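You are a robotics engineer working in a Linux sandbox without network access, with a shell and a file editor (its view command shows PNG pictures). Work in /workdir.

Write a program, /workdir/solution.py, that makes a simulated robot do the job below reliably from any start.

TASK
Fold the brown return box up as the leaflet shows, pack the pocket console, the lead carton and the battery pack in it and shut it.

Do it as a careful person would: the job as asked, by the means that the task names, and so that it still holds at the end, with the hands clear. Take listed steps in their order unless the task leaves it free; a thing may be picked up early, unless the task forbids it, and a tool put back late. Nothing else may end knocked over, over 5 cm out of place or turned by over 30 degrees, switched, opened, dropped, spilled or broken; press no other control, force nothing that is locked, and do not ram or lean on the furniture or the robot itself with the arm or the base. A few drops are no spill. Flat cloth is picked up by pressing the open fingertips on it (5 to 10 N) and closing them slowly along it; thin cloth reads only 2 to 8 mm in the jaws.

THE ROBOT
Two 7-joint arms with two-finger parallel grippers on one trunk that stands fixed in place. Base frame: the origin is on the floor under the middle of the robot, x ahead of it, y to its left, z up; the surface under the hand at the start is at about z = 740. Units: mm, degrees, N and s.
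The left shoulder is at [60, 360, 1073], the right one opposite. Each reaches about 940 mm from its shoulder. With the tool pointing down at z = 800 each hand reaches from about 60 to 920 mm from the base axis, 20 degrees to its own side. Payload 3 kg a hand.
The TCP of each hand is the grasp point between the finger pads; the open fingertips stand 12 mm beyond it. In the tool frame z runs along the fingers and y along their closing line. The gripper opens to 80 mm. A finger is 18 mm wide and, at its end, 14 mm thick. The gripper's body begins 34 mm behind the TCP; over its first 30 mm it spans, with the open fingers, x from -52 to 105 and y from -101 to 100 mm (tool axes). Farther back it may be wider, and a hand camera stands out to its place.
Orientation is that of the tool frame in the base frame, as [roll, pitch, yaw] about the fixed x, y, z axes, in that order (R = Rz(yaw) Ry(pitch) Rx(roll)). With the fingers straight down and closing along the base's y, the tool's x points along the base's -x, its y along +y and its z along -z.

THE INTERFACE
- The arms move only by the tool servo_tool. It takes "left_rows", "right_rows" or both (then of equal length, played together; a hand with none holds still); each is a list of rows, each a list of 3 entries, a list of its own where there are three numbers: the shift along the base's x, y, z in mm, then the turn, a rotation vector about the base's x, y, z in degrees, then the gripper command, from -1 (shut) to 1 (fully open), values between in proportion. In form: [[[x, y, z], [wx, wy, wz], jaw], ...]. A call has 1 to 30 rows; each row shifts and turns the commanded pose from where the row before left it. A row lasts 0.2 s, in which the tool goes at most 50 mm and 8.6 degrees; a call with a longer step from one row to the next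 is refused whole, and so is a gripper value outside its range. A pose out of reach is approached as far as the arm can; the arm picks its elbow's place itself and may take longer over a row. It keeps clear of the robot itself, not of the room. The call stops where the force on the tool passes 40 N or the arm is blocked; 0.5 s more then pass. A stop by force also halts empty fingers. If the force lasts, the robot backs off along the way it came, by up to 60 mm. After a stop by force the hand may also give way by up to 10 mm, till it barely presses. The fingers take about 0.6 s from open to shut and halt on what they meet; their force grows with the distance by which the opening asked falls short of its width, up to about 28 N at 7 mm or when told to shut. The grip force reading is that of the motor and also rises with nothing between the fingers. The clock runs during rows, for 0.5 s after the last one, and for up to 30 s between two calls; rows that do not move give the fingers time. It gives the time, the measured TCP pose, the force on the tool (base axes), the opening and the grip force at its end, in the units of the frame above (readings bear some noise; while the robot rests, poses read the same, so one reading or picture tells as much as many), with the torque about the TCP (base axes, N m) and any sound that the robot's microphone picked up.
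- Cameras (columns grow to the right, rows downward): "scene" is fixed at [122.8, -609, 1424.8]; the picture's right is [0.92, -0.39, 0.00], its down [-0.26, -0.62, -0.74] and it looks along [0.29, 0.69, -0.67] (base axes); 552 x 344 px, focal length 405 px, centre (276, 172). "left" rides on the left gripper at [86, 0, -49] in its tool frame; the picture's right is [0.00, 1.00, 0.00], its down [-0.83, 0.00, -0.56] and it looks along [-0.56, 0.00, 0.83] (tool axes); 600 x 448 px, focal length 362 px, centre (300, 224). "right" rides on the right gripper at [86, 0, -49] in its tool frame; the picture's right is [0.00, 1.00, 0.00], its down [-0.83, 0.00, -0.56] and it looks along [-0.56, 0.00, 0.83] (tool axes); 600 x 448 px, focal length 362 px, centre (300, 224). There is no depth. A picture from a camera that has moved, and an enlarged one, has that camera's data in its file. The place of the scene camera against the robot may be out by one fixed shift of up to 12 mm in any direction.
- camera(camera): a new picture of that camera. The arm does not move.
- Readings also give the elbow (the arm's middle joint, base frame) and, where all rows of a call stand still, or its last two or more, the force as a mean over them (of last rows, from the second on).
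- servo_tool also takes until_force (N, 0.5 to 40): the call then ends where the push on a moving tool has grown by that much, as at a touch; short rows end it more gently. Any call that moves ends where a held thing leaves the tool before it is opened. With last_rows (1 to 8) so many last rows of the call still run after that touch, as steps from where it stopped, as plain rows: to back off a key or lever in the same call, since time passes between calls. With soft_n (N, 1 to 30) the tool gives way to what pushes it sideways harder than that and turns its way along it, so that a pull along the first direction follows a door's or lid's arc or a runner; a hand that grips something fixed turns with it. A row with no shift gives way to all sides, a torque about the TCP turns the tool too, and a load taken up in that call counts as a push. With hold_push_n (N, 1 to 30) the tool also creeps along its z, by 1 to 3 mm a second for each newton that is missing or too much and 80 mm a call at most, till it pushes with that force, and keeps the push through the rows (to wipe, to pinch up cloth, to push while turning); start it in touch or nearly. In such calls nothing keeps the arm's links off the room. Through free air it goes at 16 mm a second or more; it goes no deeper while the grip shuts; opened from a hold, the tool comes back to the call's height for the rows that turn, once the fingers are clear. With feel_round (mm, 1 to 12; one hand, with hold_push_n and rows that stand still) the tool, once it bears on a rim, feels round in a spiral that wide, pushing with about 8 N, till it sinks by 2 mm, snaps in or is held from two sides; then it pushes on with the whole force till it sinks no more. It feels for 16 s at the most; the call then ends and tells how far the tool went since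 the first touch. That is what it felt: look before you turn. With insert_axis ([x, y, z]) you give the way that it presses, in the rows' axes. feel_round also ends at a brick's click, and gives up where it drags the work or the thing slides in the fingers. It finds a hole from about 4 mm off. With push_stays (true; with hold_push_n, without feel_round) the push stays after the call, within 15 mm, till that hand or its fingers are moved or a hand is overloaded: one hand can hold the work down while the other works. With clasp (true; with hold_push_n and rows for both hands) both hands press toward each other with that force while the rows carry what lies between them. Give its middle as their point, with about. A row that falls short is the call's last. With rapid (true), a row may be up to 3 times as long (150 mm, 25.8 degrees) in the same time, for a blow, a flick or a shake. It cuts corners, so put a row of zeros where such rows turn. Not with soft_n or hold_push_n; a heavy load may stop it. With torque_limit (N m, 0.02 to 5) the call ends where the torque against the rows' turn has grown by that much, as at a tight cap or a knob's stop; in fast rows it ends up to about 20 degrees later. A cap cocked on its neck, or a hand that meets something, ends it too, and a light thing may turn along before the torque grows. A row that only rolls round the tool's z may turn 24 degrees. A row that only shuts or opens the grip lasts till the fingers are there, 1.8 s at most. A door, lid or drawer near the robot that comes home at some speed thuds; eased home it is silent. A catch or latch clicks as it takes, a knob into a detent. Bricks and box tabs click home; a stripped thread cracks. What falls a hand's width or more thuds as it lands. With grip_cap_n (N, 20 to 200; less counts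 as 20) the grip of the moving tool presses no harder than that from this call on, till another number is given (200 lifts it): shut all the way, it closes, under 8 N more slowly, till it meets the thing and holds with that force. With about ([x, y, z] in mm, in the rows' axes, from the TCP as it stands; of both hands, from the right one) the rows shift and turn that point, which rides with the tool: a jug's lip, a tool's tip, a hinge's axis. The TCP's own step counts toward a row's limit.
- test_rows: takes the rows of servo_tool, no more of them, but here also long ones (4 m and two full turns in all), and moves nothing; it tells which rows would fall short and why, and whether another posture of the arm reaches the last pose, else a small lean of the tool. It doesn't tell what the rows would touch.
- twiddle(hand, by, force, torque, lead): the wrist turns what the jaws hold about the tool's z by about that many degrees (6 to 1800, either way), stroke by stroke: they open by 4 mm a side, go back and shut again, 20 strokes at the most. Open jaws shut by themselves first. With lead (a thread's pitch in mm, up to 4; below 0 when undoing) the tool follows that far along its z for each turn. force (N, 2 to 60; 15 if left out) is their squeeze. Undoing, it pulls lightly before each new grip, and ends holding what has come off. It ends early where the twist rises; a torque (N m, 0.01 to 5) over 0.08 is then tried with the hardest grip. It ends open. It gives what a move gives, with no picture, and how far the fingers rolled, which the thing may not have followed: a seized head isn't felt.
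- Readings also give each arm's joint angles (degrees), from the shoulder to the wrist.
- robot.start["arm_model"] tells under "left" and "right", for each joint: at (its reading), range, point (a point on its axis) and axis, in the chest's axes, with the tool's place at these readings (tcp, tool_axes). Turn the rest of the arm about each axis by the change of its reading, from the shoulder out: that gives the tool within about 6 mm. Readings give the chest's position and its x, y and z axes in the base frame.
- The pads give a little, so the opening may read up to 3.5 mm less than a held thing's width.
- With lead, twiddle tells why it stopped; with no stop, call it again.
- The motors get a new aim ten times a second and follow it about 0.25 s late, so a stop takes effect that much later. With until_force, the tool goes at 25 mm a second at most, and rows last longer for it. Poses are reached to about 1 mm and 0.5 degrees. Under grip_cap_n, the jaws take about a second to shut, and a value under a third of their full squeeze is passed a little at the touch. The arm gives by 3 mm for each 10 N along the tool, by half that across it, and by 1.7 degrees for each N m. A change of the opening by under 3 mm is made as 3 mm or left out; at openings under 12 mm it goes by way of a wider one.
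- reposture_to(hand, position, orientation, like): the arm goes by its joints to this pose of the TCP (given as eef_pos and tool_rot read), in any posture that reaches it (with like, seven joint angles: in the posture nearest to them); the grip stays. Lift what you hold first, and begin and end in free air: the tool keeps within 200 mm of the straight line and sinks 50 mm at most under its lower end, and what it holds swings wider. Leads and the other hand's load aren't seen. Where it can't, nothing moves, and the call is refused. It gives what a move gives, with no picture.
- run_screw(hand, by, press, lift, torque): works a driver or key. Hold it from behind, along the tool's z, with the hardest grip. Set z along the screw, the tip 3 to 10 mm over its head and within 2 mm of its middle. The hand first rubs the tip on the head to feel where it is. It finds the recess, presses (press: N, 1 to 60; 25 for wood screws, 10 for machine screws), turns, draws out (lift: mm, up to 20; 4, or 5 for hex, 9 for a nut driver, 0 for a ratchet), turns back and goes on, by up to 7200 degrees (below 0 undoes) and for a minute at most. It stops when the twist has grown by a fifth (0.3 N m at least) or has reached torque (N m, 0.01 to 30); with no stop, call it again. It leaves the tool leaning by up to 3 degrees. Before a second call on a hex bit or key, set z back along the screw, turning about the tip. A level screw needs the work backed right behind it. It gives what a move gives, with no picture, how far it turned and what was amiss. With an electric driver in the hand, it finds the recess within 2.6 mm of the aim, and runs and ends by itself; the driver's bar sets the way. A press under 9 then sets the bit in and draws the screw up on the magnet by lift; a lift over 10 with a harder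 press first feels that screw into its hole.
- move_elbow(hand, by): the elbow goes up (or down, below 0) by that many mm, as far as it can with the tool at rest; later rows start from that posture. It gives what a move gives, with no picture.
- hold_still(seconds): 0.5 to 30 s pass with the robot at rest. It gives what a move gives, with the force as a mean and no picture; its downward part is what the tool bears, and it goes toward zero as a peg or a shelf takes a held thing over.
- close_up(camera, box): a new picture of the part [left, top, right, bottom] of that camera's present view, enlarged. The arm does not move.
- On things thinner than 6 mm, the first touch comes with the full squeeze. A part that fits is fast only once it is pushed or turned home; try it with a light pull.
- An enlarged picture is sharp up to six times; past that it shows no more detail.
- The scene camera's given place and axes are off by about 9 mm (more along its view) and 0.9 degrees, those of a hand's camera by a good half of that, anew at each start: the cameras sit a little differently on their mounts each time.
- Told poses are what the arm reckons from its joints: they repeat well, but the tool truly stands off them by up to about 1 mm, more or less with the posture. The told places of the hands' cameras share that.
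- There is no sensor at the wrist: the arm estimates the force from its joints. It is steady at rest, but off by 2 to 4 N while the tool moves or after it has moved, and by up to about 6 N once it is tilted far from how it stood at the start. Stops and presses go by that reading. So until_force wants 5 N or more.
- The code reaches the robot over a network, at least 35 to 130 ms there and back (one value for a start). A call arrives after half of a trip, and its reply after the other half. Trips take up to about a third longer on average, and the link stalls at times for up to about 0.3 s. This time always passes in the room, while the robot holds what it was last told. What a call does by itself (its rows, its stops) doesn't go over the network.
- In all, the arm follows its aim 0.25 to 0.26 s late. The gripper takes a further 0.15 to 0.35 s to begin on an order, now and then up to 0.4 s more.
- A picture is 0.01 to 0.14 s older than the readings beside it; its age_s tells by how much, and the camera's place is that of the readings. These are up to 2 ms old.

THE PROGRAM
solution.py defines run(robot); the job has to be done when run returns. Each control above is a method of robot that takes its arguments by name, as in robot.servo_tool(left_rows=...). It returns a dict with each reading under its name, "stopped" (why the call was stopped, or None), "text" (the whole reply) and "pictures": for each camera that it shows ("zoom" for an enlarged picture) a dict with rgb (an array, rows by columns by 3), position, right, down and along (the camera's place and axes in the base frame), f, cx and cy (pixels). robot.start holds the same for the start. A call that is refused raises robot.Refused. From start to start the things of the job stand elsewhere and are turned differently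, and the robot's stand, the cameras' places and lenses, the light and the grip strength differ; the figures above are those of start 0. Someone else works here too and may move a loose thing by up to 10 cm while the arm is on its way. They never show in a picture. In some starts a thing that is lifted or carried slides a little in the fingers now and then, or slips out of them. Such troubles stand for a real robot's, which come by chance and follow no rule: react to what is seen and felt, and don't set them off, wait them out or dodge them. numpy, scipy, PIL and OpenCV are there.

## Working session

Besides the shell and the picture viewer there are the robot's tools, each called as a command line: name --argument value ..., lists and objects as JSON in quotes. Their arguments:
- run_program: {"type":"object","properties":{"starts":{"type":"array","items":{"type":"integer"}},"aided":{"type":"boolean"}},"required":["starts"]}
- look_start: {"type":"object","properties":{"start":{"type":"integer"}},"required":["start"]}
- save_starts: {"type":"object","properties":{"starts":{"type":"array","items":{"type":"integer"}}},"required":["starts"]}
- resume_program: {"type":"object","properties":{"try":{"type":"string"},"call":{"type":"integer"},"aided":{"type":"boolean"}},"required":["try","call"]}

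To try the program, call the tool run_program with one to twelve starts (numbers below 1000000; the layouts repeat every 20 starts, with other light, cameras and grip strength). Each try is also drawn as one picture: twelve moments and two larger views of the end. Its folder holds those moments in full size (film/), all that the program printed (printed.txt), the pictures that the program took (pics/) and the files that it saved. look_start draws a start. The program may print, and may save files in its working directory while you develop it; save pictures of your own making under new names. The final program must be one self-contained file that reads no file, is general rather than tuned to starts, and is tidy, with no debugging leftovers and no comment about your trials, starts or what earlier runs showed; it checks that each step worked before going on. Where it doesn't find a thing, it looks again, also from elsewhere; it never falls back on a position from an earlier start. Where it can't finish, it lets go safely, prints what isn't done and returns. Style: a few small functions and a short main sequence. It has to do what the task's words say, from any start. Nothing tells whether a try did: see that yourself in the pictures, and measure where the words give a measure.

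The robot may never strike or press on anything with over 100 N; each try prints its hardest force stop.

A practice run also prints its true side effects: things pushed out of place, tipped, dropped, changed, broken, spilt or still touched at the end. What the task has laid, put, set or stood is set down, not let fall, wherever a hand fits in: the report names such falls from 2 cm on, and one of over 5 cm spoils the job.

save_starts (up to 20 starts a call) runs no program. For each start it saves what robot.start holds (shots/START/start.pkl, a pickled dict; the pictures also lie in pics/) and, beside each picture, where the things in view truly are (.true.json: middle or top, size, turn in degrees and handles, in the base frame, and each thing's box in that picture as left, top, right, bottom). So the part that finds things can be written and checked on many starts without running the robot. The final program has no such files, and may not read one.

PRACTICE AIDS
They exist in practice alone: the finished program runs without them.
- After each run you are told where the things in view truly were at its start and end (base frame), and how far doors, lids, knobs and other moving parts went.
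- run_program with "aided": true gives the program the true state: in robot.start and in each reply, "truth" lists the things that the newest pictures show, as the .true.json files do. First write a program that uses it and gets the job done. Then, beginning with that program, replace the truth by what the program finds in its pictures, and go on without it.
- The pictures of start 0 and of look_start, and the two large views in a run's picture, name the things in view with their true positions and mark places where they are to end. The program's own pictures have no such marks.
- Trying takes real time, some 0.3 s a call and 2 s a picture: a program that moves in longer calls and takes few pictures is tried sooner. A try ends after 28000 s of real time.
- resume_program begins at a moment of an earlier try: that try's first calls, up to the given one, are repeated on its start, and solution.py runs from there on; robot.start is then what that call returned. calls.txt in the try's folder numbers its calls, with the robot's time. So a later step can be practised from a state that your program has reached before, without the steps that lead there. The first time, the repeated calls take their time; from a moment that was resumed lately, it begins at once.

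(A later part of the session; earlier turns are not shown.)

View /workdir/runs/136_start80/film.png

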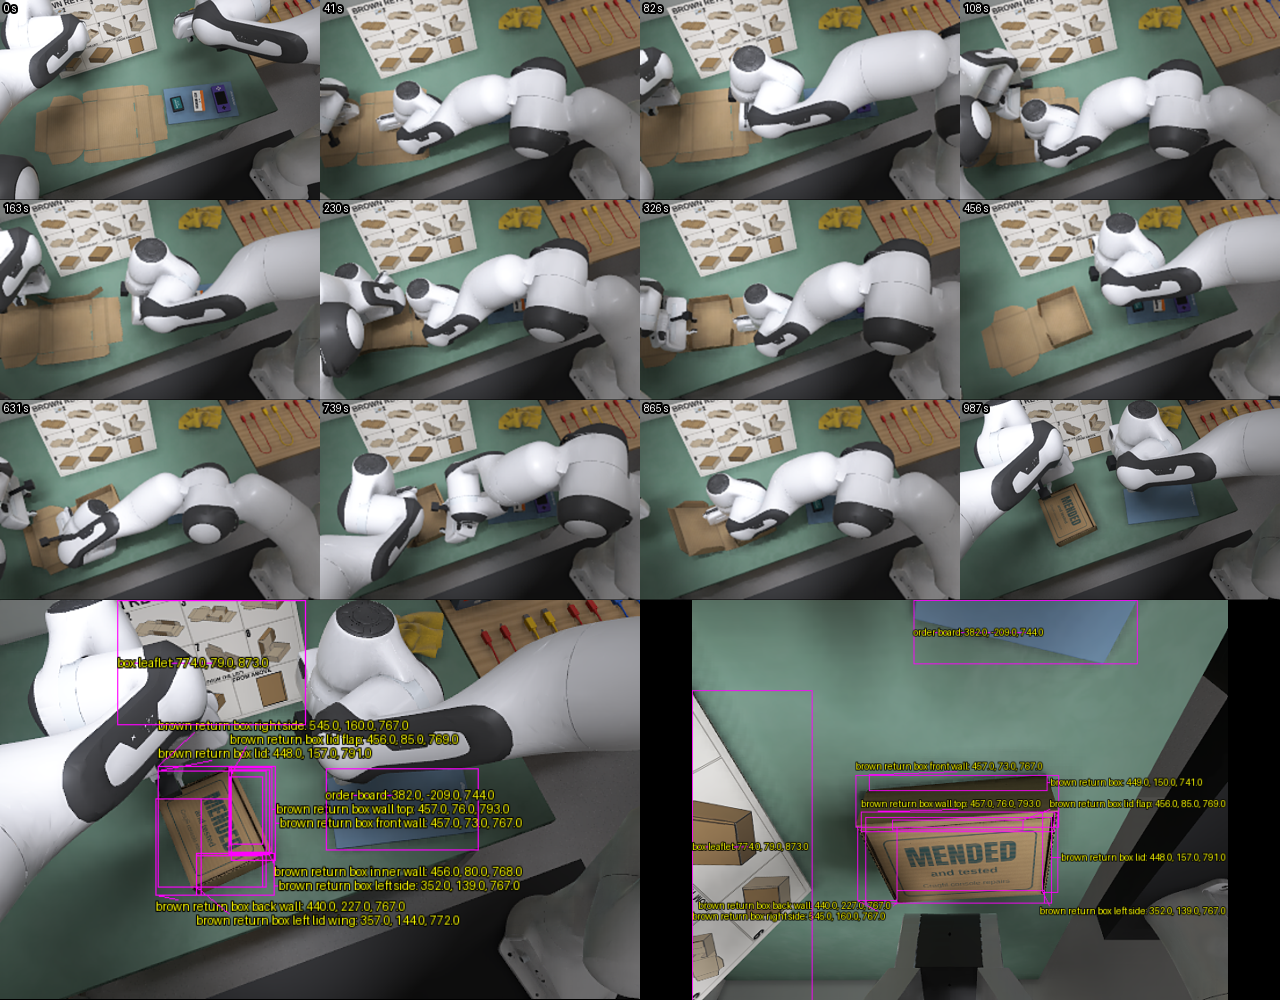

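```bash
cd /workdir && sed -n 80,600p prog.py
```

```text
def make_panels():
    """Name -> (parent, a point of the crease, its axis, outline on the flat blank)."""
    panels = {
        "base": (None, (0, 0), (1, 0), strip(96.5, -76.5, 76.5)),
        "front": ("base", (0, -76.5), (-1, 0), strip(98, -76.5, -127.5)),
        "top": ("front", (0, -127.5), (-1, 0), strip(94, -127.5, -134.5)),
        "inner": ("top", (0, -134.5), (-1, 0), strip(94, -134.5, -183, 91.5)),
        "back": ("base", (0, 76.5), (1, 0), strip(96.5, 76.5, 127.5)),
        "lid": ("back", (0, 127.5), (1, 0), strip(93, 127.5, 270.5)),
        "flap": ("lid", (0, 270.5), (1, 0), strip(87.5, 270.5, 314.5, 75.5)),
    }
    for name, s in (("near", -1), ("far", 1)):
        def mirrored(points, t=1):
            return [(s * u, t * v) for u, v in points]
        panels[name + " tab"] = ("inner", (0, -183), (-1, 0), mirrored([(36, -183), (71, -183), (71, -186), (36, -186)]))
        panels[name + " side"] = ("base", (s * 96.5, 0), (0, -s), mirrored([(96.5, -73), (148, -73), (148, 73), (96.5, 73)]))
        panels[name + " wing"] = ("lid", (s * 91.5, 0), (0, -s), mirrored(
            [(91.5, 133), (103, 137), (116, 148), (135.5, 181), (135.5, 249), (91.5, 265.5)]))
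        for end, t in (("front", -1), ("back", 1)):
            panels[f"{name} {end} ear"] = (name + " side", (0, t * 73), (t, 0), mirrored(
                [(99, 73), (146, 73), (146, 113), (136, 132.7), (99, 132.7)], t))
    return panels


PANELS = make_panels()
PLACE = ("x", "y", "yaw")


def place_of(state):
    return np.array([state[key] for key in PLACE])


def along_lid(back, lid, distance=143):
    """The place (v, z) in the lid's card at a distance from its crease, for these two crease angles."""
    return np.array([76.5, 1.5]) + 51 * unit(back) + distance * unit(back + lid)


def box_solids(state):
    """Both faces of every panel in the base frame, for a state of place and crease angles."""
    frames, solids = {None: (np.eye(3), np.zeros(3))}, []
    for name, (parent, point, axis, outline) in PANELS.items():
        R, shift = frames[parent]
        own, pivot = turn(np.array([*axis, 0]) * state.get(name, 0)), np.array([*point, 1.5])
        frames[name] = R, shift = R @ own, R @ (pivot - own @ pivot) + shift
        faces = np.array([[(u, v, z) for u, v in outline] for z in (0, 3)])
        solids.append(to_base(place_of(state), faces @ R.T + shift))
    return solids


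# ---------------------------------------------------------------- the arms

class Arms:
    """Moves the hands through poses that are given in a frame on the table (self.place)."""

    def __init__(self, robot):
        self.robot, self.now, self.heard = robot, robot.start, ""
        self.place = np.zeros(3)
        self.aim = {hand: self.measured(hand) for hand in HANDS}
        self.shoulders = {hand: np.add(self.now["arm_model"][hand]["point"][0], self.now["chest position"]) for hand in HANDS}

    def measured(self, hand):
        R = Rotation.from_euler("xyz", self.now[hand + "_tool_rot"], degrees=True).as_matrix()
        return Pose(np.array(self.now[hand + "_eef_pos"], float), R, self.opening(hand))

    def opening(self, hand):
        return self.now[hand + "_opening"]

    def joints(self, hand):
        return self.now[hand + "_joint angles"]

    def local(self, pose):
        return Pose(to_frame(self.place, pose.p), turn([0, 0, -self.place[2]]) @ pose.R, pose.gap)

    def world(self, pose):
        return Pose(to_base(self.place, pose.p), turn([0, 0, self.place[2]]) @ pose.R, pose.gap)

    def at(self, hand):
        return self.local(self.measured(hand))

    def aimed(self, hand):
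        return self.local(self.aim[hand])

    def force(self, hand):
        return np.array(self.now[hand + "_force"]) @ turn([0, 0, self.place[2]])

    def note(self, reply):
        self.now = reply
        self.heard += str(reply.get("heard") or "")

    def resync(self, hand):
        self.aim[hand] = self.measured(hand)._replace(gap=self.aim[hand].gap)

    def steps(self, hand, path, mm, deg):
        """The path, cut into base frame poses that lie a row apart."""
        last, poses = self.aim[hand], []
        for goal in map(self.world, path):
            shift, spin = goal.p - last.p, turn_between(last.R, goal.R)
            count = int(max(np.linalg.norm(shift) / mm, np.linalg.norm(spin) / deg)) + 1
            poses += [Pose(last.p + shift * k, turn(spin * k) @ last.R, goal.gap) for k in np.arange(1, count + 1) / count]
            last = goal
        return poses

    def rows(self, hand, poses):
        rows = []
        for pose in poses:
            last, self.aim[hand] = self.aim[hand], pose
            rows.append([(pose.p - last.p).tolist(), turn_between(last.R, pose.R).tolist(),
                         float(np.clip(pose.gap / 40 - 1, -1, 1))])
        return rows

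    def move(self, mm=40, deg=8, left=(), right=(), carrying=False, **options):
        """Plays the hands' paths together. False if a touch that was asked for ended them.

        Slow work in touch goes on after a jolt, such as a fingertip gets as it skims the table."""
        jolts = 2 if mm < 7 and "until_force" not in options else 0
        paths = {hand: self.steps(hand, path, mm, deg) for hand, path in zip(HANDS, (left, right)) if len(path)}
        while any(paths.values()):
            count = min(30, max(map(len, paths.values())))
            parts = {hand: (poses + (poses[-1:] or [self.aim[hand]]) * count)[:count] for hand, poses in paths.items()}
            self.note(self.robot.servo_tool(**{hand + "_rows": self.rows(hand, parts[hand]) for hand in parts}, **options))
            stop = self.now["stopped"]
            if stop and (not carrying if "held thing" in stop else jolts > 0):
                paths, jolts = self.remainder(paths, parts), jolts - 1
                continue
            short = [hand for hand in parts if f"{hand} hand out of reach" in self.now["text"]]
            for hand in HANDS if stop else short:
                self.resync(hand)
            if stop and "until_force" in options:
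                return False
            if stop or short:
                raise Trouble(f"a move was stopped: {stop}" if stop else f"the {short[0]} hand fell short")
            paths = {hand: poses[count:] for hand, poses in paths.items()}
        return True

    def remainder(self, paths, parts):
        """What is left of the paths after a jolt, or card that sprang out of the jaws, has ended a call."""
        done = np.argmin(sum(np.linalg.norm([pose.p - self.measured(hand).p for pose in parts[hand]], axis=1)
                             for hand in parts))
        rest = {hand: paths.get(hand, [])[done:] or [self.aim[hand]] for hand in HANDS}
        for hand in HANDS:
            self.resync(hand)
        return {hand: self.steps(hand, [self.local(poses[0])], 2, 4) + poses[1:] for hand, poses in rest.items()}

    def go(self, hand, *path, **options):
        return self.move(**{hand: path}, **options)

    def travel(self, height=115, carrying=False, **goals):
        """Up to a height, across and down to the goals. A hand turns on its own side of the other,
        and comes nearer only when the other has left."""
        paths = {}
        for hand in set(HANDS) - set(goals):
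            self.give_way(hand, goals[OTHER[hand]])
        for hand, goal in goals.items():
            start, end = raised(self.aimed(hand), height), raised(goal, height)
            spin, side = np.linalg.norm(turn_between(start.R, end.R)), SIDE[hand]
            paths[hand] = [start, end, goal]
            if spin > 40:
                fence = side * self.aimed(OTHER[hand]).p[1] + 270
                if len(goals) == 2:
                    fence = (fence + side * start.p[1]) / 2
                spot = (start.p + end.p) / 2
                spot[1] = side * max(side * spot[1], fence)
                spot[0] += max(450 - to_base(self.place, spot)[0], 0)
                turns = [start.R] * int(side * start.p[1] < fence) + [tool()] * int(spin > 140) + [end.R]
                paths[hand][1:1] = [Pose(spot, R, end.gap) for R in turns]
        if len(goals) == 2:
            inward = {hand: SIDE[hand] * (path[-3].p[1] - path[-1].p[1]) > 0 for hand, path in paths.items()}
            self.move(**{hand: path[:-1 - inward[hand]] for hand, path in paths.items()})
            paths = {hand: path[-2:] for hand, path in paths.items()}
        for path in paths.values():  # short rows, for a soft landing
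            path[-1:] = [shifted(path[-1], (0, 0, over)) for over in (60, 45, 30, 15) if path[-1].p[2] + over < height] + path[-1:] * 2
        self.move(carrying=carrying, **paths)
        for hand in goals:
            self.lift_elbow(hand)
        self.trim(carrying, **goals)

    def trim(self, carrying=False, **goals):
        """Touches shift the robot's commanded pose a little; in free air this takes the error out."""
        for hand in goals:
            self.resync(hand)
        off = {hand: [goal] for hand, goal in goals.items() if np.linalg.norm(goal.p - self.at(hand).p) > 1}
        self.move(carrying=carrying, **off)

    def give_way(self, hand, goal):
        """Moves an idle hand aside from the other's goal."""
        idle, side = self.aimed(hand), SIDE[hand]
        lack = min(side * goal.p[1] + 290, 430) - side * idle.p[1]
        if idle.p[2] > 150 and lack > 0:
            self.go(hand, shifted(idle, (0, side * lack, 0)))

    def lift_elbow(self, hand, slack=70):
        """Raises an elbow that has swung out sideways, towards a wall or the other arm."""
        pose, shoulder = self.measured(hand), self.shoulders[hand]
        reach, elbow = (pose.p - WRIST * pose.R[:, 2] - shoulder)[:2], (self.now[hand + "_elbow"] - shoulder)[:2]
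        if abs(reach[0] * elbow[1] - reach[1] * elbow[0]) > slack * np.linalg.norm(reach):
            with suppress(self.robot.Refused):
                self.note(self.robot.move_elbow(hand=hand, by=150))

    def untwist(self, hand):
        """Brings an arm whose joints have wound up back to a plain posture; the hand is in free air."""
        first, _, third, _, fifth = self.joints(hand)[:5]
        if abs(third) > 25 or abs(fifth) > 135:
            pose = self.aim[hand]
            with suppress(self.robot.Refused):
                self.note(self.robot.reposture_to(
                    hand=hand, position=pose.p.tolist(), like=[float(np.clip(first + third, -30, 70)), 10, 0, 130, 0, 50, 20],
                    orientation=Rotation.from_matrix(pose.R).as_euler("xyz", degrees=True).tolist()))
                self.resync(hand)

    def rise(self, hand, height):
        """Takes a hand straight up; with a wrist at its stop that goes only bit by bit."""
        for _ in range(15):
            with suppress(Trouble):
                self.go(hand, raised(self.aimed(hand), height), mm=15)
            if self.now["stopped"] or self.at(hand).p[2] > height - 5:
                return

    def press(self, hand, pose, force, mm=3):
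        """Aims ever deeper under a pose that just touches, till the hand bears down with this force."""
        idle = self.force(hand)[2]
        for depth in (6, 8, 11, 14, 17):
            self.go(hand, shifted(pose, (0, 0, -depth)), mm=mm)
            if self.force(hand)[2] - idle > force:
                return

    def grip(self, hand, gap, **options):
        self.go(hand, shifted(self.aimed(hand), gap=gap), mm=5, **options)
        return self.opening(hand)

    def wait(self, seconds):
        self.note(self.robot.hold_still(seconds=seconds))


# ---------------------------------------------------------------- seeing

# log(R / G) and log(B / G), less those of the green mat
TINTS = {"mat": (0, 0), "grey": (.24, .12), "card": (.44, -.16), "board": (.01, .3), "purple": (.38, .8),
         "orange": (.83, -.62), "teal": (-.45, .14), "yellow": (.42, -.8), "red": (1, -.05)}
CELL = 3.0
GRID = np.stack(np.meshgrid(np.arange(60, 1020, CELL), np.arange(-720, 960, CELL)), -1)


def sample(image, pixels):
    x, y = np.moveaxis(pixels.astype("f4"), -1, 0)
    return cv2.remap(image.astype("f4"), np.atleast_2d(x), np.atleast_2d(y), cv2.INTER_LINEAR)


def painted(shape, outlines):
    mask = np.zeros(shape, "u1")
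    for outline in outlines:
        hull = cv2.convexHull(np.clip(outline, -5e3, 5e3).reshape(-1, 2).astype("f4"))
        cv2.fillConvexPoly(mask, np.round(hull * 8).astype("i4"), 1, shift=3)
    return mask


class Shot:
    """A picture of a hand's camera. Its mount (turn and shift against the told place) is shared."""

    def __init__(self, picture, mount):
        self.picture, self.mount = picture, mount
        self.axes = np.array([picture[key] for key in ("right", "down", "along")]).T
        rgb = cv2.GaussianBlur(picture["rgb"].astype("f4"), (0, 0), .8) + 4
        self.light, self.tint = rgb.max(-1), np.log(rgb[..., [0, 2]] / rgb[..., 1:2])

    def greens(self):
        return self.tint[(self.tint.sum(-1) < -.22) & (self.light > 35)]

    def sort_tints(self, mat):
        self.tint -= mat
        self.kind = np.argmin([((self.tint - np.float32(tint)) ** 2).sum(-1) for tint in TINTS.values()], 0)
        shade = (self.shows("orange", "yellow") > 0) & (self.light < .75 * np.median(self.light))
        self.kind[shade] = list(TINTS).index("card")
        self.kind[self.light < 22] = -1

    def shows(self, *kinds):
        return np.isin(self.kind, [list(TINTS).index(kind) for kind in kinds]).astype("f4")

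    def pixels(self, points):
        seen = ((points - self.picture["position"]) @ self.axes - self.mount[3:]) @ turn(self.mount[:3])
        centre = np.array([self.picture["cx"], self.picture["cy"]]) - .5
        return self.picture["f"] * seen[..., :2] / np.maximum(seen[..., 2:], 20) + centre

    def from_above(self, image, height=0):
        return sample(image, self.pixels(np.dstack([GRID, np.full(GRID.shape[:2], TABLE + height)])))

    def silhouette(self, solids):
        return painted(self.light.shape, map(self.pixels, solids))

    def rim(self, solids):
        """Points along the outline of the solids: their weights on the corners, pixels and normals."""
        corners = self.pixels(np.concatenate([solid.reshape(-1, 3) for solid in solids]))
        weights, normals, first = [], [], 0
        for solid in solids:
            own = corners[first:first + solid.size // 3].astype("f4")
            hull = first + cv2.convexHull(own, returnPoints=False)[:, 0]
            first += len(own)
            for a, b in zip(hull, np.roll(hull, -1)):
                along = corners[b] - corners[a]
                length = np.linalg.norm(along)
                for t in np.arange(3, min(length, 1500) - 2, 5) / max(length, 1):
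                    weights.append(np.bincount([a, b], [1 - t, t], len(corners)))
                    normals.append([along[1] / length, -along[0] / length])
        weights, normals = np.reshape(weights, (-1, len(corners))), np.reshape(normals, (-1, 2))
        pixels = self.pixels(weights @ np.concatenate([solid.reshape(-1, 3) for solid in solids]))
        keep = ((pixels > 6) & (pixels < np.array(self.light.shape[::-1]) - 7)).all(1)
        if keep.any():
            keep &= sample(self.silhouette(solids), pixels[:, None] + normals[:, None] * [[2.5], [5]]).max(1) < .3
        return weights[keep], pixels[keep], normals[keep]

    def edges(self, solids, look, span):
        """The edges found within span pixels of that outline: weights, pixels and normals."""
        weights, pixels, normals = self.rim(solids)
        if not len(pixels):
            return weights, pixels, normals
        steps = np.arange(-span - 3, span + 3.1, .5)
        lines = pixels[:, None] + normals[:, None] * steps[:, None]
        level, inside, outside = (sample(image, lines) for image in look)
        drop = (level[:, 4:-8] - level[:, 8:-4]) * (inside[:, :-12] > .6) * (outside[:, 12:] > .6)
        best = np.argmax(drop * np.exp(-(steps[6:-6] / span) ** 2 / 2), 1)
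        near = np.maximum(drop - drop[np.arange(len(best)), best, None] / 2, 0) * (abs(np.arange(drop.shape[1]) - best[:, None]) < 6)
        found = near.max(1) > .07
        offsets = near[found] @ steps[6:-6] / near[found].sum(1)
        return weights[found], pixels[found] + normals[found] * offsets[:, None], normals[found]


def view(target, heading=180, tilt=10, distance=370, gap=0):
    """The pose in which the hand's camera looks at a target, tilted from straight down."""
    R = tool(heading, 34 - tilt)
    return put(np.array(target) - distance * R @ [-.56, 0, .83], R, gap, (86, 0, -49))


def table_map(shots, *kinds, height=0):
    return np.max([shot.from_above(shot.shows(*kinds), height) for shot in shots], 0)


def card_look(shot):
    """A level that drops at the edge of card, what counts as inside and what as outside."""
    card = shot.shows("card")
    return shot.tint[..., 0] - .6 * shot.tint[..., 1], card, shot.shows("mat", "board") * ~ndimage.binary_fill_holes(card)


def mismatch(mask, look):
    """Counts a silhouette's pixels, those that show bare table, and those of its card that lie outside it."""
    _, card, outside = look
    labels, _ = ndimage.label(ndimage.binary_opening(card, iterations=2))
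    joined = np.isin(labels, labels[(mask > 0) & (labels > 0)])
    return mask.sum(), (mask * outside).sum(), (joined & ~ndimage.binary_dilation(mask, iterations=5)).sum()


def settle(shots, looks, solids_of, states, ranges):
    """Coarse fit: takes the likeliest state and tries each entry over its range for the best silhouette."""
    gains = [inside - outside for _, inside, outside in looks]

    def cover(trial):
        solids = solids_of(trial)
        return sum(float((shot.silhouette(solids) * gain).sum()) for shot, gain in zip(shots, gains))

    state = max(states, key=cover)
    for scale in (1, .25):
        for key, reach in ranges.items():
            values = state[key] + np.linspace(-1, 1, 9 if key in PLACE else 31) * reach * scale
            if key not in PLACE:  # only an ear can also bend outward
                values = np.unique(values.clip(-70 if "ear" in key.split() else 0, 115))
            trials = [dict(state, **{key: value}) for value in values]
            state = max(trials, key=lambda trial: cover(trial) - 30 * abs(trial[key] - state[key]) / reach)
    return state


def fit(shots, looks, solids_of, state, ranges, mounts=()):
    """Fine fit of the state, and of the camera mounts if given, to the edges in the shots."""
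    keys = list(ranges)
    start = np.concatenate([[state[key] for key in keys], *(0 * mount for mount in mounts)])
    slack = np.concatenate([list(ranges.values()), *([.3, .3, .3, 2, 2, 2] for _ in mounts)])
    values = np.concatenate([start[:len(keys)], *mounts])
    limit = slack * np.where(np.arange(len(slack)) < len(keys), 1, 20)

    def solids_at(values):
        for mount, part in zip(mounts, values[len(keys):].reshape(-1, 6)):
            mount[:] = part
        return solids_of(dict(state, **dict(zip(keys, values))))

    def misses(values):
        corners = np.concatenate([solid.reshape(-1, 3) for solid in solids_at(values)])
        return np.concatenate([((shot.pixels(weights @ corners) - pixels) * normals).sum(1)
                               for shot, (weights, pixels, normals) in zip(shots, edges)] + [(values - start) / slack])

    for span in (14, 7, 4, 3):
        edges = [shot.edges(solids_at(values), look, span) for shot, look in zip(shots, looks)]
        values = optimize.least_squares(misses, values, loss="cauchy", f_scale=span / 5, x_scale=slack, max_nfev=8,
                                        bounds=(start - limit, start + limit)).x
    support = np.sum(abs(misses(values)[:-len(values)]) < 1.5)
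    return dict(state, **dict(zip(keys, values))), support


def best_match(gain, solids_of, yaws):
    """The place where the solids' footprint gathers most of a map of gains, and its mean gain."""
    results = []
    for yaw in yaws:
        outlines = [solid[..., :2] / CELL for solid in solids_of(dict(x=0, y=0, yaw=yaw))]
        radius = int(max(abs(outline).max() for outline in outlines)) + 2
        template = painted((2 * radius + 1,) * 2, [outline + radius for outline in outlines]).astype("f4")
        scores = cv2.filter2D(gain, -1, template, borderType=cv2.BORDER_CONSTANT)
        cell = np.unravel_index(scores.argmax(), scores.shape)
        results.append((scores[cell] / template.sum(), *GRID[cell], yaw))
    score, *place = max(results)
    return dict(zip(PLACE, place)), score


# ---------------------------------------------------------------- knowing where things are

class Job:
    """The robot and what it knows: its cameras' mounts, the box's state and the room on the table."""

    def __init__(self, robot):
        self.robot, self.arms = robot, Arms(robot)
        self.mounts, self.mats = {hand: np.zeros(6) for hand in HANDS}, {}
        self.box, self.room = {}, {}

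    def shoot(self, hand):
        shot = Shot(self.robot.camera(camera=hand)["pictures"][hand], self.mounts[hand])
        shot.sort_tints(self.mats.setdefault(hand, np.median(shot.greens(), 0)))
        return shot

    def shoot_from(self, **poses):
        self.arms.travel(height=240 if "back" in self.box else 130, **poses)
        for hand in poses:
            self.arms.untwist(hand)
        return [self.shoot(hand) for hand in poses]

    def search(self, shots):
        gain = table_map(shots, "card") - 2 * table_map(shots, "mat", "board")
        self.box, score = best_match(gain, box_solids, range(-180, 180, 4))
        return score

    def measure(self, shots, creases=(), shapes=({},), mounts=()):
        """Fits the box's place and these creases to the shots. False if it doesn't explain them."""
        looks, place = [card_look(shot) for shot in shots], dict(x=14, y=14, yaw=5)
        states = [{**dict.fromkeys(creases, 0), **self.box, **shape} for shape in shapes]
        self.box = settle(shots, looks, box_solids, states, {**place, **dict.fromkeys(creases, 150)})
        self.box, support = fit(shots, looks, box_solids, self.box, {**place, **dict.fromkeys(creases, 20)}, mounts)
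        solids = box_solids(self.box)
        area, bare, spare = np.sum([mismatch(shot.silhouette(solids), look) for shot, look in zip(shots, looks)], 0)
        return support > 60 and bare < .05 * area and spare < .12 * area

    def look(self, *creases, v=70, shapes=({},)):
        """Measures the box from above and from the front, and searches for it if it has moved. Gives the shots."""
        def guesses(offsets):
            return [{**known, **shape, **dict(zip(PLACE, self.arms.place + offset))} for shape in shapes for offset in offsets]

        known, astray = self.box, np.mgrid[-120:121:30, -120:121:30, -30:31:15].reshape(3, -1).T
        for aside in (0, 0, 90, -90):
            with recovering(self):
                shots = self.shoot_from(left=view((0, v + aside, 0)), right=view((0, v + aside - 70, 0), 264, 45))
                found = self.measure(shots, creases, guesses([0])) or self.measure(shots, creases, guesses(astray))
                moved = np.linalg.norm(place_of(self.box)[:2] - self.arms.place[:2])
                self.arms.place = place_of(self.box)
                if found and moved < 15:
                    return shots
        raise Trouble("the box is not seen clearly")

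    def survey(self):
        """Finds the flat blank, calibrates the cameras on it and maps the table."""
        shots = []
        for lean, x, y in ((28, 450, 210), (0, 500, 210), (28, 600, 330)):
            shots += self.shoot_from(**{hand: Pose(np.array([x, SIDE[hand] * y, 330]), tool(180, lean), 0)
                                        for hand in HANDS})
            if len(shots) > 2 and self.search(shots) > .6:
                break
        else:
            raise Trouble("the flat box is not found")
        self.measure(shots)
        self.arms.place = np.array([*to_base(place_of(self.box), (0, 40, 0))[:2], 0])
        aside = Pose(np.array([-40, -400, 330]), tool(), 0)
        self.arms.travel(right=aside)
        for target, heading, tilt in (((0, -30, 0), 115, 25), ((0, 10, 0), 235, 20), ((0, 290, 0), 265, 42)):
            shots += self.shoot_from(left=view(target, heading, tilt))
        shots += self.shoot_from(left=view((0, 40, 0)), right=view((0, -40, 0), 250, 45))
        if not self.measure(shots, mounts=list(self.mounts.values())):
            raise Trouble("the flat box does not match the leaflet's")
        self.arms.place = place_of(self.box)
        self.map_room(shots)

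    def map_room(self, shots):
        """Signed distances to the table's near edge, to the order board and to tall things."""
        def largest(mask):
            labels, _ = ndimage.label(ndimage.binary_opening(mask, iterations=2))
            return labels == np.bincount(labels[labels > 0], minlength=2)[1:].argmax() + 1

        def distance(mask):
            return CELL * (ndimage.distance_transform_edt(~mask) - ndimage.distance_transform_edt(mask))

        mat = table_map(shots, "mat") > .5
        blank = painted(mat.shape, [(solid[..., :2] - GRID[0, 0]) / CELL for solid in box_solids(self.box)]) > 0
        free = largest(mat | ndimage.binary_dilation(blank, iterations=3))
        near_mat = ndimage.binary_fill_holes(ndimage.binary_dilation(free, iterations=8))
        blue = largest((table_map(shots, "board", height=8) > .5) & near_mat)
        board = painted(mat.shape, [np.argwhere(blue)[:, ::-1]] if blue.any() else []) > 0
        rows = (free & mat).sum(1) > 40
        edge = np.percentile(GRID[0, (free & mat)[rows].argmax(1), 0], 25) - CELL / 2
        self.room = {"edge": GRID[..., 0] - edge, "board": distance(board),
                     "tall": distance(~free & ~ndimage.binary_dilation(board, iterations=5) & (GRID[..., 0] > edge + 150))}

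    def room_at(self, kind, points):
        return sample(self.room[kind], (np.asarray(points)[..., :2] - GRID[0, 0]) / CELL)


# ---------------------------------------------------------------- making room to work

LEANING = tool(-90, 30)
OUTWARD = tool(-90, -10)

# What each stage needs, in the box frame: points on the table, a fingertip's place that is either
# clear on it or clear off it, points off the board, points clear of tall things, poses in reach, and
# the turn that suits the wrists.
FRONT_RIM = [(-150, 0), (-150, -130), (-92, -186), (-46, -186), (0, -186), (46, -186), (92, -186), (150, -130), (150, 0)]
TRAY_NEEDS = dict(
    edge=[(-100, -76), (-100, 76), (-55, -170), (-55, 210)], finger=(-160, -30), board=FRONT_RIM + [(-28, -228), (0, -228)],
    tall=[(210, -150), (210, -75), (210, 0), (210, 75), (210, 150), (140, 250), (80, 315), (60, 430)],
    left=[((-120, 115, 38), tool()), ((120, 0, 12), tool()), ((0, 200, 12), LEANING)],
```

```bash
cd /workdir && sed -n 600,1000p prog.py
```

```text
    left=[((-120, 115, 38), tool()), ((120, 0, 12), tool()), ((0, 200, 12), LEANING)],
    right=[((105, -85, 38), tool()), ((-15, -60, 60), tool()), ((-15, -215, 12), tool())], yaw=-5)
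LID_NEEDS = dict(
    edge=[(-100, -76), (-100, 76), (-75, 270), (-50, 335)], finger=(-148, 200),
    board=[(-105, -88), (-35, -88), (35, -88), (105, -88), (-105, 0), (105, 0)],
    tall=[(160, -80), (160, 30), (200, 110), (200, 215), (200, 320), (40, 430), (40, 560)],
    left=[((-20, 330, 150), tool(180, 0, 60)), ((-20, 257, 30), tool(180, 0, -26)), ((-20, 90, 200), tool()),
          ((130, 215, 12), tool())],
    right=[((-45, 180, 18), tool(90, 40)), ((-72, 212, 30), OUTWARD), ((45, 28, 100), tool()),
           ((10, -125, 60), tool(90, 70))], yaw=3)


def margins(job, needs, places):
    """By how many mm each place (x, y, yaw) meets the tightest of the needs."""
    def turned(vectors):
        u, v = np.asarray(vectors, float).reshape(-1, 2).T
        cos, sin = unit(places[:, 2:])
        return np.dstack([u * cos - v * sin, u * sin + v * cos])

    def room(kind, points):
        return job.room_at(kind, places[:, None, :2] + turned(points))

    parts = [room(kind, needs[kind]).min(1) for kind in ("edge", "board", "tall")]
    parts.append(abs(room("edge", needs["finger"])[:, 0]) - 8)
    for hand in HANDS:
        for point, R in needs[hand]:
            wrist = point - WRIST * R[:, 2]
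            arm = np.insert(places[:, :2] + turned(wrist[:2])[:, 0], 2, TABLE + wrist[2], 1) - job.arms.shoulders[hand]
            along = (arm * np.insert(turned(R[:2, 2])[:, 0], 2, R[2, 2], 1)).sum(1)
            stretch = np.hypot(np.sqrt((arm ** 2).sum(1) - along ** 2) - 88, along)
            parts += [700 - stretch, stretch - 235]
    return np.min(parts, 0)


def make_room(job, needs, slide, slack=4):
    """Slides the box to where a stage can be done, unless it lies well enough."""
    places = np.mgrid[380:660:6, -40:300:6, -15:13:3].reshape(3, -1).T.astype(float)

    def merit(places):
        way = np.linalg.norm(places[:, :2] - job.arms.place[:2], axis=1)
        return np.minimum(margins(job, needs, places), 16) - .6 * abs(places[:, 2] - needs["yaw"]) - .03 * way

    for _ in range(3):
        merits = merit(places)
        if merit(job.arms.place[None])[0] > merits.max() - slack:
            return
        with recovering(job):
            slide(job, np.linspace(job.arms.place, places[merits.argmax()], 9))
            job.arms.place = places[merits.argmax()]
        job.look()


def slide_blank(job, way):
    """Moves the flat blank along a way of places, under the fingertips of both hands."""
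    for bow in range(0, 81, 20):
        bent = way + np.outer(np.sin(np.linspace(0, np.pi, len(way))), (0, bow, 0))
        if job.room_at("board", [to_base(place, np.insert(FRONT_RIM, 2, 0, 1)) for place in bent[1:-1]]).min() > 6:
            way = bent
            break
    spots, paths = {"left": (25, 190, -1), "right": (0, -70, -1)}, {}
    for hand, spot in spots.items():
        R = tool(180 - way[0][2], 0, 15 * SIDE[hand])
        paths[hand] = [put(to_frame(way[0], to_base(place, spot)), R, 0, (0, 14 * SIDE[hand], 12)) for place in way]
    job.arms.travel(**{hand: shifted(path[0], (0, 0, 12)) for hand, path in paths.items()})
    job.arms.move(mm=3, **{hand: path[:1] for hand, path in paths.items()})
    job.arms.move(mm=10, **paths)


def slide_tray(job, way):
    """Moves the tray along a way of places, by its front wall."""
    grip = Pose(np.array([0, -73, 42]), tool(), 40)
    job.arms.travel(right=grip)
    job.arms.grip("right", 0)
    job.arms.go("right", *(Pose(to_frame(way[0], to_base(place, grip.p)), tool(180 + place[2] - way[0][2]), 0)
                           for place in way), mm=12, deg=3)
    job.arms.grip("right", 40)


def pin(job, hand, u, v, R, gap=70, top=3, force=18):
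    """Presses the card down with the fingertips."""
    lowest = (-9 * np.sign(R[2, 0].round(2)), 0, 12)
    job.arms.travel(height=top + 90, **{hand: put((u, v, top + 5), R, gap, lowest)})
    job.arms.press(hand, put((u, v, top), R, gap, lowest), force)
# ---------------------------------------------------------------- folding

class Finger:
    """Poses of a hand that pushes a panel up about its crease, which lies at `at` and faces `out`."""

    def __init__(self, hand, at, out, length, R, part, gap=0, lowest=-5):
        self.hand, self.length, self.R, self.part, self.gap, self.lowest = hand, length, R, part, gap, lowest
        self.at, self.out = np.array([*at, 0]), np.array([*unit(out), 0])

    def pose(self, reach, height):
        return put(self.at + self.out * reach + [0, 0, max(height, self.lowest)], self.R, self.gap, self.part)

    def arc(self, angles, inset):
        radius = self.length - inset
        return [self.pose(radius * cos + 1.5 * sin, 1.5 + radius * sin - 1.5 * cos) for cos, sin in map(unit, angles)]


def touch_down(arms, finger, height):
    """Brings the fingertip down to the table, gently, a little way off the panel's edge."""
    arms.go(finger.hand, finger.pose(finger.length + 8, height + 5), mm=15)
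    arms.go(finger.hand, finger.pose(finger.length + 7, height), mm=1.2)


def catch_edge(arms, finger, sink):
    """Pushes a fingertip along the table against a flat panel's edge; gives how far it had to aim."""
    hand, length = finger.hand, finger.length
    arms.travel(height=80, **{hand: finger.pose(length + 8, 15)})
    touch_down(arms, finger, .5 - sink)
    arms.go(hand, finger.pose(length + 4, .5 - sink), mm=2)
    idle = arms.force(hand) @ finger.out
    for inset in range(5, 14, 2):
        arms.go(hand, finger.pose(length - inset, -sink), mm=3)
        if arms.force(hand) @ finger.out - idle > 7:
            break
    return inset


def pry_up(arms, finger, sink):
    """Lifts a flat panel by friction on its edge, then again from below, so that it stays ajar."""
    inset = catch_edge(arms, finger, sink)
    arms.go(finger.hand, *finger.arc(range(5, 41, 5), inset), mm=2.5)
    arms.go(finger.hand, finger.pose(finger.length + 8, 27), mm=10)
    touch_down(arms, finger, 1.5)
    arms.go(finger.hand, *finger.arc(range(2, 73, 10), 10), mm=5)
    arms.go(finger.hand, finger.pose(finger.length + 8, 42), mm=12)


def overbend(arms, finger, peak, seconds):
    """Folds a panel that is ajar far past upright and holds it there, against its spring."""
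    arms.travel(height=80, **{finger.hand: finger.pose(finger.length + 11, 15)})
    touch_down(arms, finger, 3)
    arms.go(finger.hand, *finger.arc(range(5, 136, 10), 9), mm=8)
    arms.go(finger.hand, *finger.arc([peak], 9), mm=2)
    arms.wait(seconds)
    arms.go(finger.hand, *finger.arc(range(140, 69, -10), 9), finger.pose(30, 100), mm=12)


class Pair:
    """The two side walls or the two lid wings: the left hand works the far one, the right the near."""

    def __init__(self, kind, crease, length, spots, pins, far_tip, good):
        self.crease, self.length, self.spots, self.pins, self.good = crease, length, spots, pins, good
        self.names = {"left": "far " + kind, "right": "near " + kind}
        far, near = ((crease, spots["left"]), 0, length), ((-crease, spots["right"]), 180, length)
        self.prying = {"left": Finger("left", *far, turn([0, 2.5, 0]) @ LEANING, (-9, -40, 12), 80),
                       "right": Finger("right", *near, OUTWARD, (9, -14, 12))}
        self.bending = {"left": Finger("left", *far, *far_tip), "right": self.prying["right"]}

    def pinch(self, job, hand, lift=0):
        """Holds an upright panel square and presses it down; its crease may stand off the table by lift."""
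        spot = (SIDE[hand] * self.crease, self.spots[hand] + 10 * SIDE[hand], self.length - 11 + lift)
        grip = Pose(np.array(spot), tool(-90, 20 * (hand == "left")), 56)
        job.arms.travel(height=88 + lift, **{hand: grip})
        if job.arms.grip(hand, 0) < 1:
            raise Trouble(f"the {self.names[hand]} is not in the jaws")
        job.arms.go(hand, shifted(grip, (0, 0, -5 - lift), 0), mm=3)

    def release(self, job, hand):
        job.arms.go(hand, shifted(job.arms.aimed(hand), (0, 0, 5)), mm=3)
        job.arms.grip(hand, 40)

    def stand_up(self, job, seconds, *parents):
        """Pries both panels up and overbends them till they stay upright. The other hand holds the box."""
        (low, high), peaks = self.good, dict.fromkeys(HANDS, 160)
        for attempt in range(9):
            angles = {hand: job.box.get(name, 0) for hand, name in self.names.items()}
            if all(low <= angle <= high for angle in angles.values()):
                return
            flat = [hand for hand in ("right", "left") if angles[hand] < 11]
            short = [hand for hand in HANDS if angles[hand] < low]
            hand = (flat + short + [max(angles, key=angles.get)])[0]
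            other, finger = OTHER[hand], (self.prying if flat else self.bending)[hand]
            lift = along_lid(job.box.get("back", 0), job.box.get("lid", 0), self.spots[other] - 127.5)[1] - 1.5
            with recovering(job):
                if hand == "left":
                    job.arms.travel(left=finger.pose(self.length + 8, 90 + lift))
                if angles[other] > 60:
                    self.pinch(job, other, lift)
                else:
                    pin(job, other, *self.pins[other])
                if flat:
                    pry_up(job.arms, finger, .5 + .3 * max(attempt - 1, 0))
                elif short:
                    peaks[hand] += np.clip(low + 2 - angles[hand], 3, 8) * (angles[hand] > 60)
                    overbend(job.arms, finger, peaks[hand], seconds)
                else:
                    self.pinch(job, hand)
                    self.release(job, hand)
                if angles[other] > 60:
                    self.release(job, other)
            job.look(*parents, *self.names.values(), v=self.spots["left"] / 2 + 60)
        raise Trouble("the panels do not stay upright")


def fold_sides(job):
    pins = {"left": (0, 20, LEANING), "right": (-55, -45, OUTWARD)}
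    far_tip = tool(180, 20), (9, 0, 12), 20, 7.5
    Pair("side", 96.5, 51.5, {"left": 20, "right": -30}, pins, far_tip, good=(85, 92)).stand_up(job, 8)


def fold_ear(job, hand, name):
    """Takes an ear from above, twists it far inward and leaves it square to its side wall."""
    side, end = (1 if "far" in name else -1), (1 if "back" in name else -1)
    cos, sin = unit(job.box[name.split()[0] + " side"])
    up, inward = np.array([side * cos, 0, sin]), np.array([-side * sin, 0, cos])

    def at(angle, gap=0):
        along = np.array([0, end * unit(angle)[0], 0]) + unit(angle)[1] * inward
        ahead = -along if name == "near back ear" else along
        R = np.column_stack([ahead, np.cross(-up, ahead), -up])
        return Pose(np.array([side * 96.5, end * 73, 1.5]) + 36.5 * up + 45 * along, R, gap)

    start = job.box[name] + 15
    job.arms.travel(height=90, **{hand: at(start, 80)})
    if job.arms.grip(hand, 0) < 1:
        job.arms.grip(hand, 80)
        raise Trouble(f"the {name} is not in the jaws")
    job.arms.go(hand, *map(at, np.linspace(start, 145, 10)))
    job.arms.wait(4)
    job.arms.go(hand, *map(at, np.linspace(145, 86, 5)))
    job.arms.grip(hand, 24)
    job.box[name] = 84


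def fold_ears(job):
    for hand, end, sides, spot in (("left", "back", ("far", "near"), (0, -155, tool(-90), 60)),
                                   ("right", "front", ("near", "far"), (0, 200, LEANING))):
        names = [f"{side} {end} ear" for side in sides]
        for attempt in range(5):
            job.look("near side", "far side", *names)
            job.box.update({name: min(job.box[name], 86) for name in names})
            open_ears = [name for name in names if job.box[name] < 50]
            if not open_ears:
                break
            with recovering(job):
                pin(job, OTHER[hand], *spot, force=12)
                for name in open_ears:
                    fold_ear(job, hand, name)
        else:
            raise Trouble(f"the {end} ears are not folded in")


STRIP = ("front", "top", "inner")
STRIP_FINGER = Finger("right", (-41, -76.5), -90, 109.5, tool(180, 4), (-9, 14, 12))


def behind_strip(angle, radius, roll=0, gap=0):
    """The back of the inner fingertip at an angle and radius about the front crease."""
    cos, sin = unit(angle)
    return put((-41, -76.5 - radius * cos, radius * sin), tool(180, 4, -roll), gap, (-9, gap / 2 + 14, 12))


def pry_strip(arms, sink):
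    """Lifts the end of the strip that makes the front wall, so that it stays ajar."""
    radius = STRIP_FINGER.length - catch_edge(arms, STRIP_FINGER, sink)
    arms.go("right", *(behind_strip(angle, radius - less) for angle, less in (
        (5, 0), (10, 1), (15, 2), (20, 3), (30, 8), (36, 14), (40, 20))), mm=3.5)
    arms.wait(2)
    arms.go("right", STRIP_FINGER.pose(115, 50), mm=12)


def roll_strip(arms, curled):
    """Rolls the strip up and over the ears, till it hangs between the jaws."""
    def pad(v, z, roll, gap):
        return put((-50, v, z), tool(180, 0, -roll), gap, (0, -gap / 2, 12))

    if curled:
        arms.travel(right=pad(-132, 26, 38, 80))
        arms.go("right", pad(-80, 34, 35, 60), mm=5)
    else:
        arms.travel(right=STRIP_FINGER.pose(117, 15))
        touch_down(arms, STRIP_FINGER, 3)
        arms.go("right", *(behind_strip(*stage) for stage in (
            (2, 100), (10, 97), (20, 94), (30, 90, 5, 12), (40, 88, 12, 24), (55, 86, 20, 36), (70, 84, 25, 42),
            (85, 83, 28, 50), (100, 83, 30, 56), (120, 83, 33, 56))), mm=6, deg=3)
    arms.go("right", pad(-79, 40, 33, 40), pad(-79, 45, 35, 26), mm=4)
    arms.go("right", pad(-79, 27, 35, 26), mm=3)
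    arms.wait(4)
    if arms.joints("right")[4] > 55:  # a straight wrist, turned so far, would flip over as the hand rights itself
        arms.lift_elbow("right", slack=0)
    arms.go("right", pad(-78, 30, 24, 36), pad(-78, 28, 8, 34), pad(-78, 20, 0, 34), mm=4, deg=3)
    arms.go("right", pad(-78, 20, 0, 22), mm=3)


def astride(height, gap, roll=0):
    """The right hand with its fingers on both sides of the front wall."""
    return Pose(np.array([-50, -73, height]), tool(180, 0, roll), gap)


def hover(arms):
    arms.go("right", astride(26, 20), mm=3)
    if arms.force("right")[2] < 7:
        arms.trim(right=astride(26, 20))


def press_and_rock(arms, gap, then, rolls):
    """Bears on the wall with the palm, changes the grip and rocks the hand."""
    arms.press("right", astride(22, gap), 24, mm=1.5)
    arms.grip("right", then)
    arms.go("right", *(astride(arms.aimed("right").p[2], then, roll) for roll in rolls * 3), mm=1.5, deg=2)
    arms.grip("right", 20)
    hover(arms)


def seat_tabs(arms):
    """Closes the doubled wall lightly, works its tabs into their slots till they click and presses them home."""
    hover(arms)
    for gap in (7, 6, 7.5, 5):
        for height, roll in ((31, 0), (33, -6), (35, -12)):
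            if arms.grip("right", gap) > 12:  # the tabs have caught on the floor
                arms.go("right", astride(height, gap, roll), mm=1.5, deg=2)
        if not 6 < arms.opening("right") < 19:
            raise Trouble("the front wall is not doubled over")
        press_and_rock(arms, gap, 0, (13, -2))
        if arms.heard.count("click") >= 2:
            break
    press_and_rock(arms, 20, 20, (6, -4))
    arms.go("right", astride(30, 40), mm=4)


def fold_front_wall(job):
    shapes = [dict(zip(STRIP, angles)) for angles in ((0, 0, 0), (3, 20, 8), (52, 55, 60), (90, 88, 92))]
    job.arms.heard = ""
    for attempt in range(6):
        angles = [job.box.get(name, 0) for name in STRIP]
        with recovering(job):
            pin(job, "left", 0, 66, tool(-90, 45), gap=28)
            if sum(angles) < 12:
                pry_strip(job.arms, .5 + .3 * attempt)
            else:
                roll_strip(job.arms, curled=angles[0] > 30)
                job.arms.go("left", shifted(job.arms.aimed("left"), (0, 0, 14)), mm=5)
                seat_tabs(job.arms)
        seated = job.arms.heard.count("click") >= 2
        job.look(*STRIP[:1 if seated else 3], shapes=shapes[3:] if seated else shapes)
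        if seated and job.box["front"] > 82:
            return
    raise Trouble("the front wall's tabs have not clicked home")


def round_flap(back, lid, roll, gap=0, off=0):
    """The left hand with its fingers round the flap, or so far off it."""
    return Pose(np.array([-20, *along_lid(back, lid) + (30 + off) * unit(90 - roll)]), tool(180, 0, roll), gap)


def tipped(pose, tilt):
    """A pose on the box, as the box is tipped over its front edge."""
    R, edge = turn([tilt, 0, 0]), np.array([0, -78, 0])
    return Pose(edge + R @ (pose.p - edge), R @ pose.R, pose.gap)


def take_flap(job):
    """Tips the box by its front wall, so that the lid leaves the table, and takes the flap with the left hand."""
    arms, hold = job.arms, Pose(np.array([0, -73, 30]), tool(), 0)
    back, lid, flap = (job.box.get(name, 0) for name in ("back", "lid", "flap"))
    roll = min(90 - back - lid - flap, 76)
    arms.travel(right=shifted(hold, gap=40))
    if arms.grip("right", 0) < 5:
        raise Trouble("the front wall is not in the jaws")
    arms.go("right", tipped(hold, 8), tipped(hold, 16), mm=10, deg=3)
    arms.travel(height=200, left=tipped(round_flap(back, lid, roll, 70, 50), 16))
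    arms.go("left", tipped(round_flap(back, lid, roll, 70), 16), mm=15)
    arms.grip("left", 0)
    stages = np.linspace((16, back, lid, roll), (0, 30, 3, 55), 9)
    arms.move(left=[tipped(round_flap(*stage), tilt) for tilt, *stage in stages], right=[tipped(hold, tilt) for tilt, *_ in stages])
    return hold


def fold_back_wall_and_flap(job):
    """Swings the back wall upright by the flap, then folds the flap over while laying the lid back on the table."""
    def swing(start, end, count):
        job.arms.go("left", *(round_flap(*stage) for stage in np.linspace(start, end, count)), mm=15, deg=4)
        if job.arms.opening("left") < 1:
            raise Trouble("the flap is not in the jaws")

    for attempt in range(4):
        with recovering(job):
            hold = take_flap(job)
            job.arms.go("right", hold._replace(R=tool(180, 0, 6)), deg=2)
            swing((30, 3, 55), (90, 10, 28), 10)
            swing((90, 10, 28), (30, 8, 52), 8)
            job.arms.go("right", hold, deg=2)
            swing((30, 8, 52), (0, 0, -26), 10)
            swing((0, 0, -26), (0, 0, 22), 5)
            job.arms.wait(4)
            job.arms.grip("left", 40)
            job.arms.grip("right", 40)
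        job.look("back", "lid", "flap", v=200)
        if job.box["flap"] > 35 and job.box["back"] + job.box["lid"] < 15:
            return
    raise Trouble("the back wall and the flap are not creased")


def fold_wings(job):
    pins = {"left": (50, 232, tool(-90, 20), 30), "right": (-45, 180, tool(90, 40), 50)}
    far_tip = turn([0, 2.5, 0]) @ LEANING, (-9, -32, 12), 64
    Pair("wing", 91.5, 44, {"left": 222, "right": 187}, pins, far_tip, good=(84, 97)).stand_up(job, 6, "back")
```

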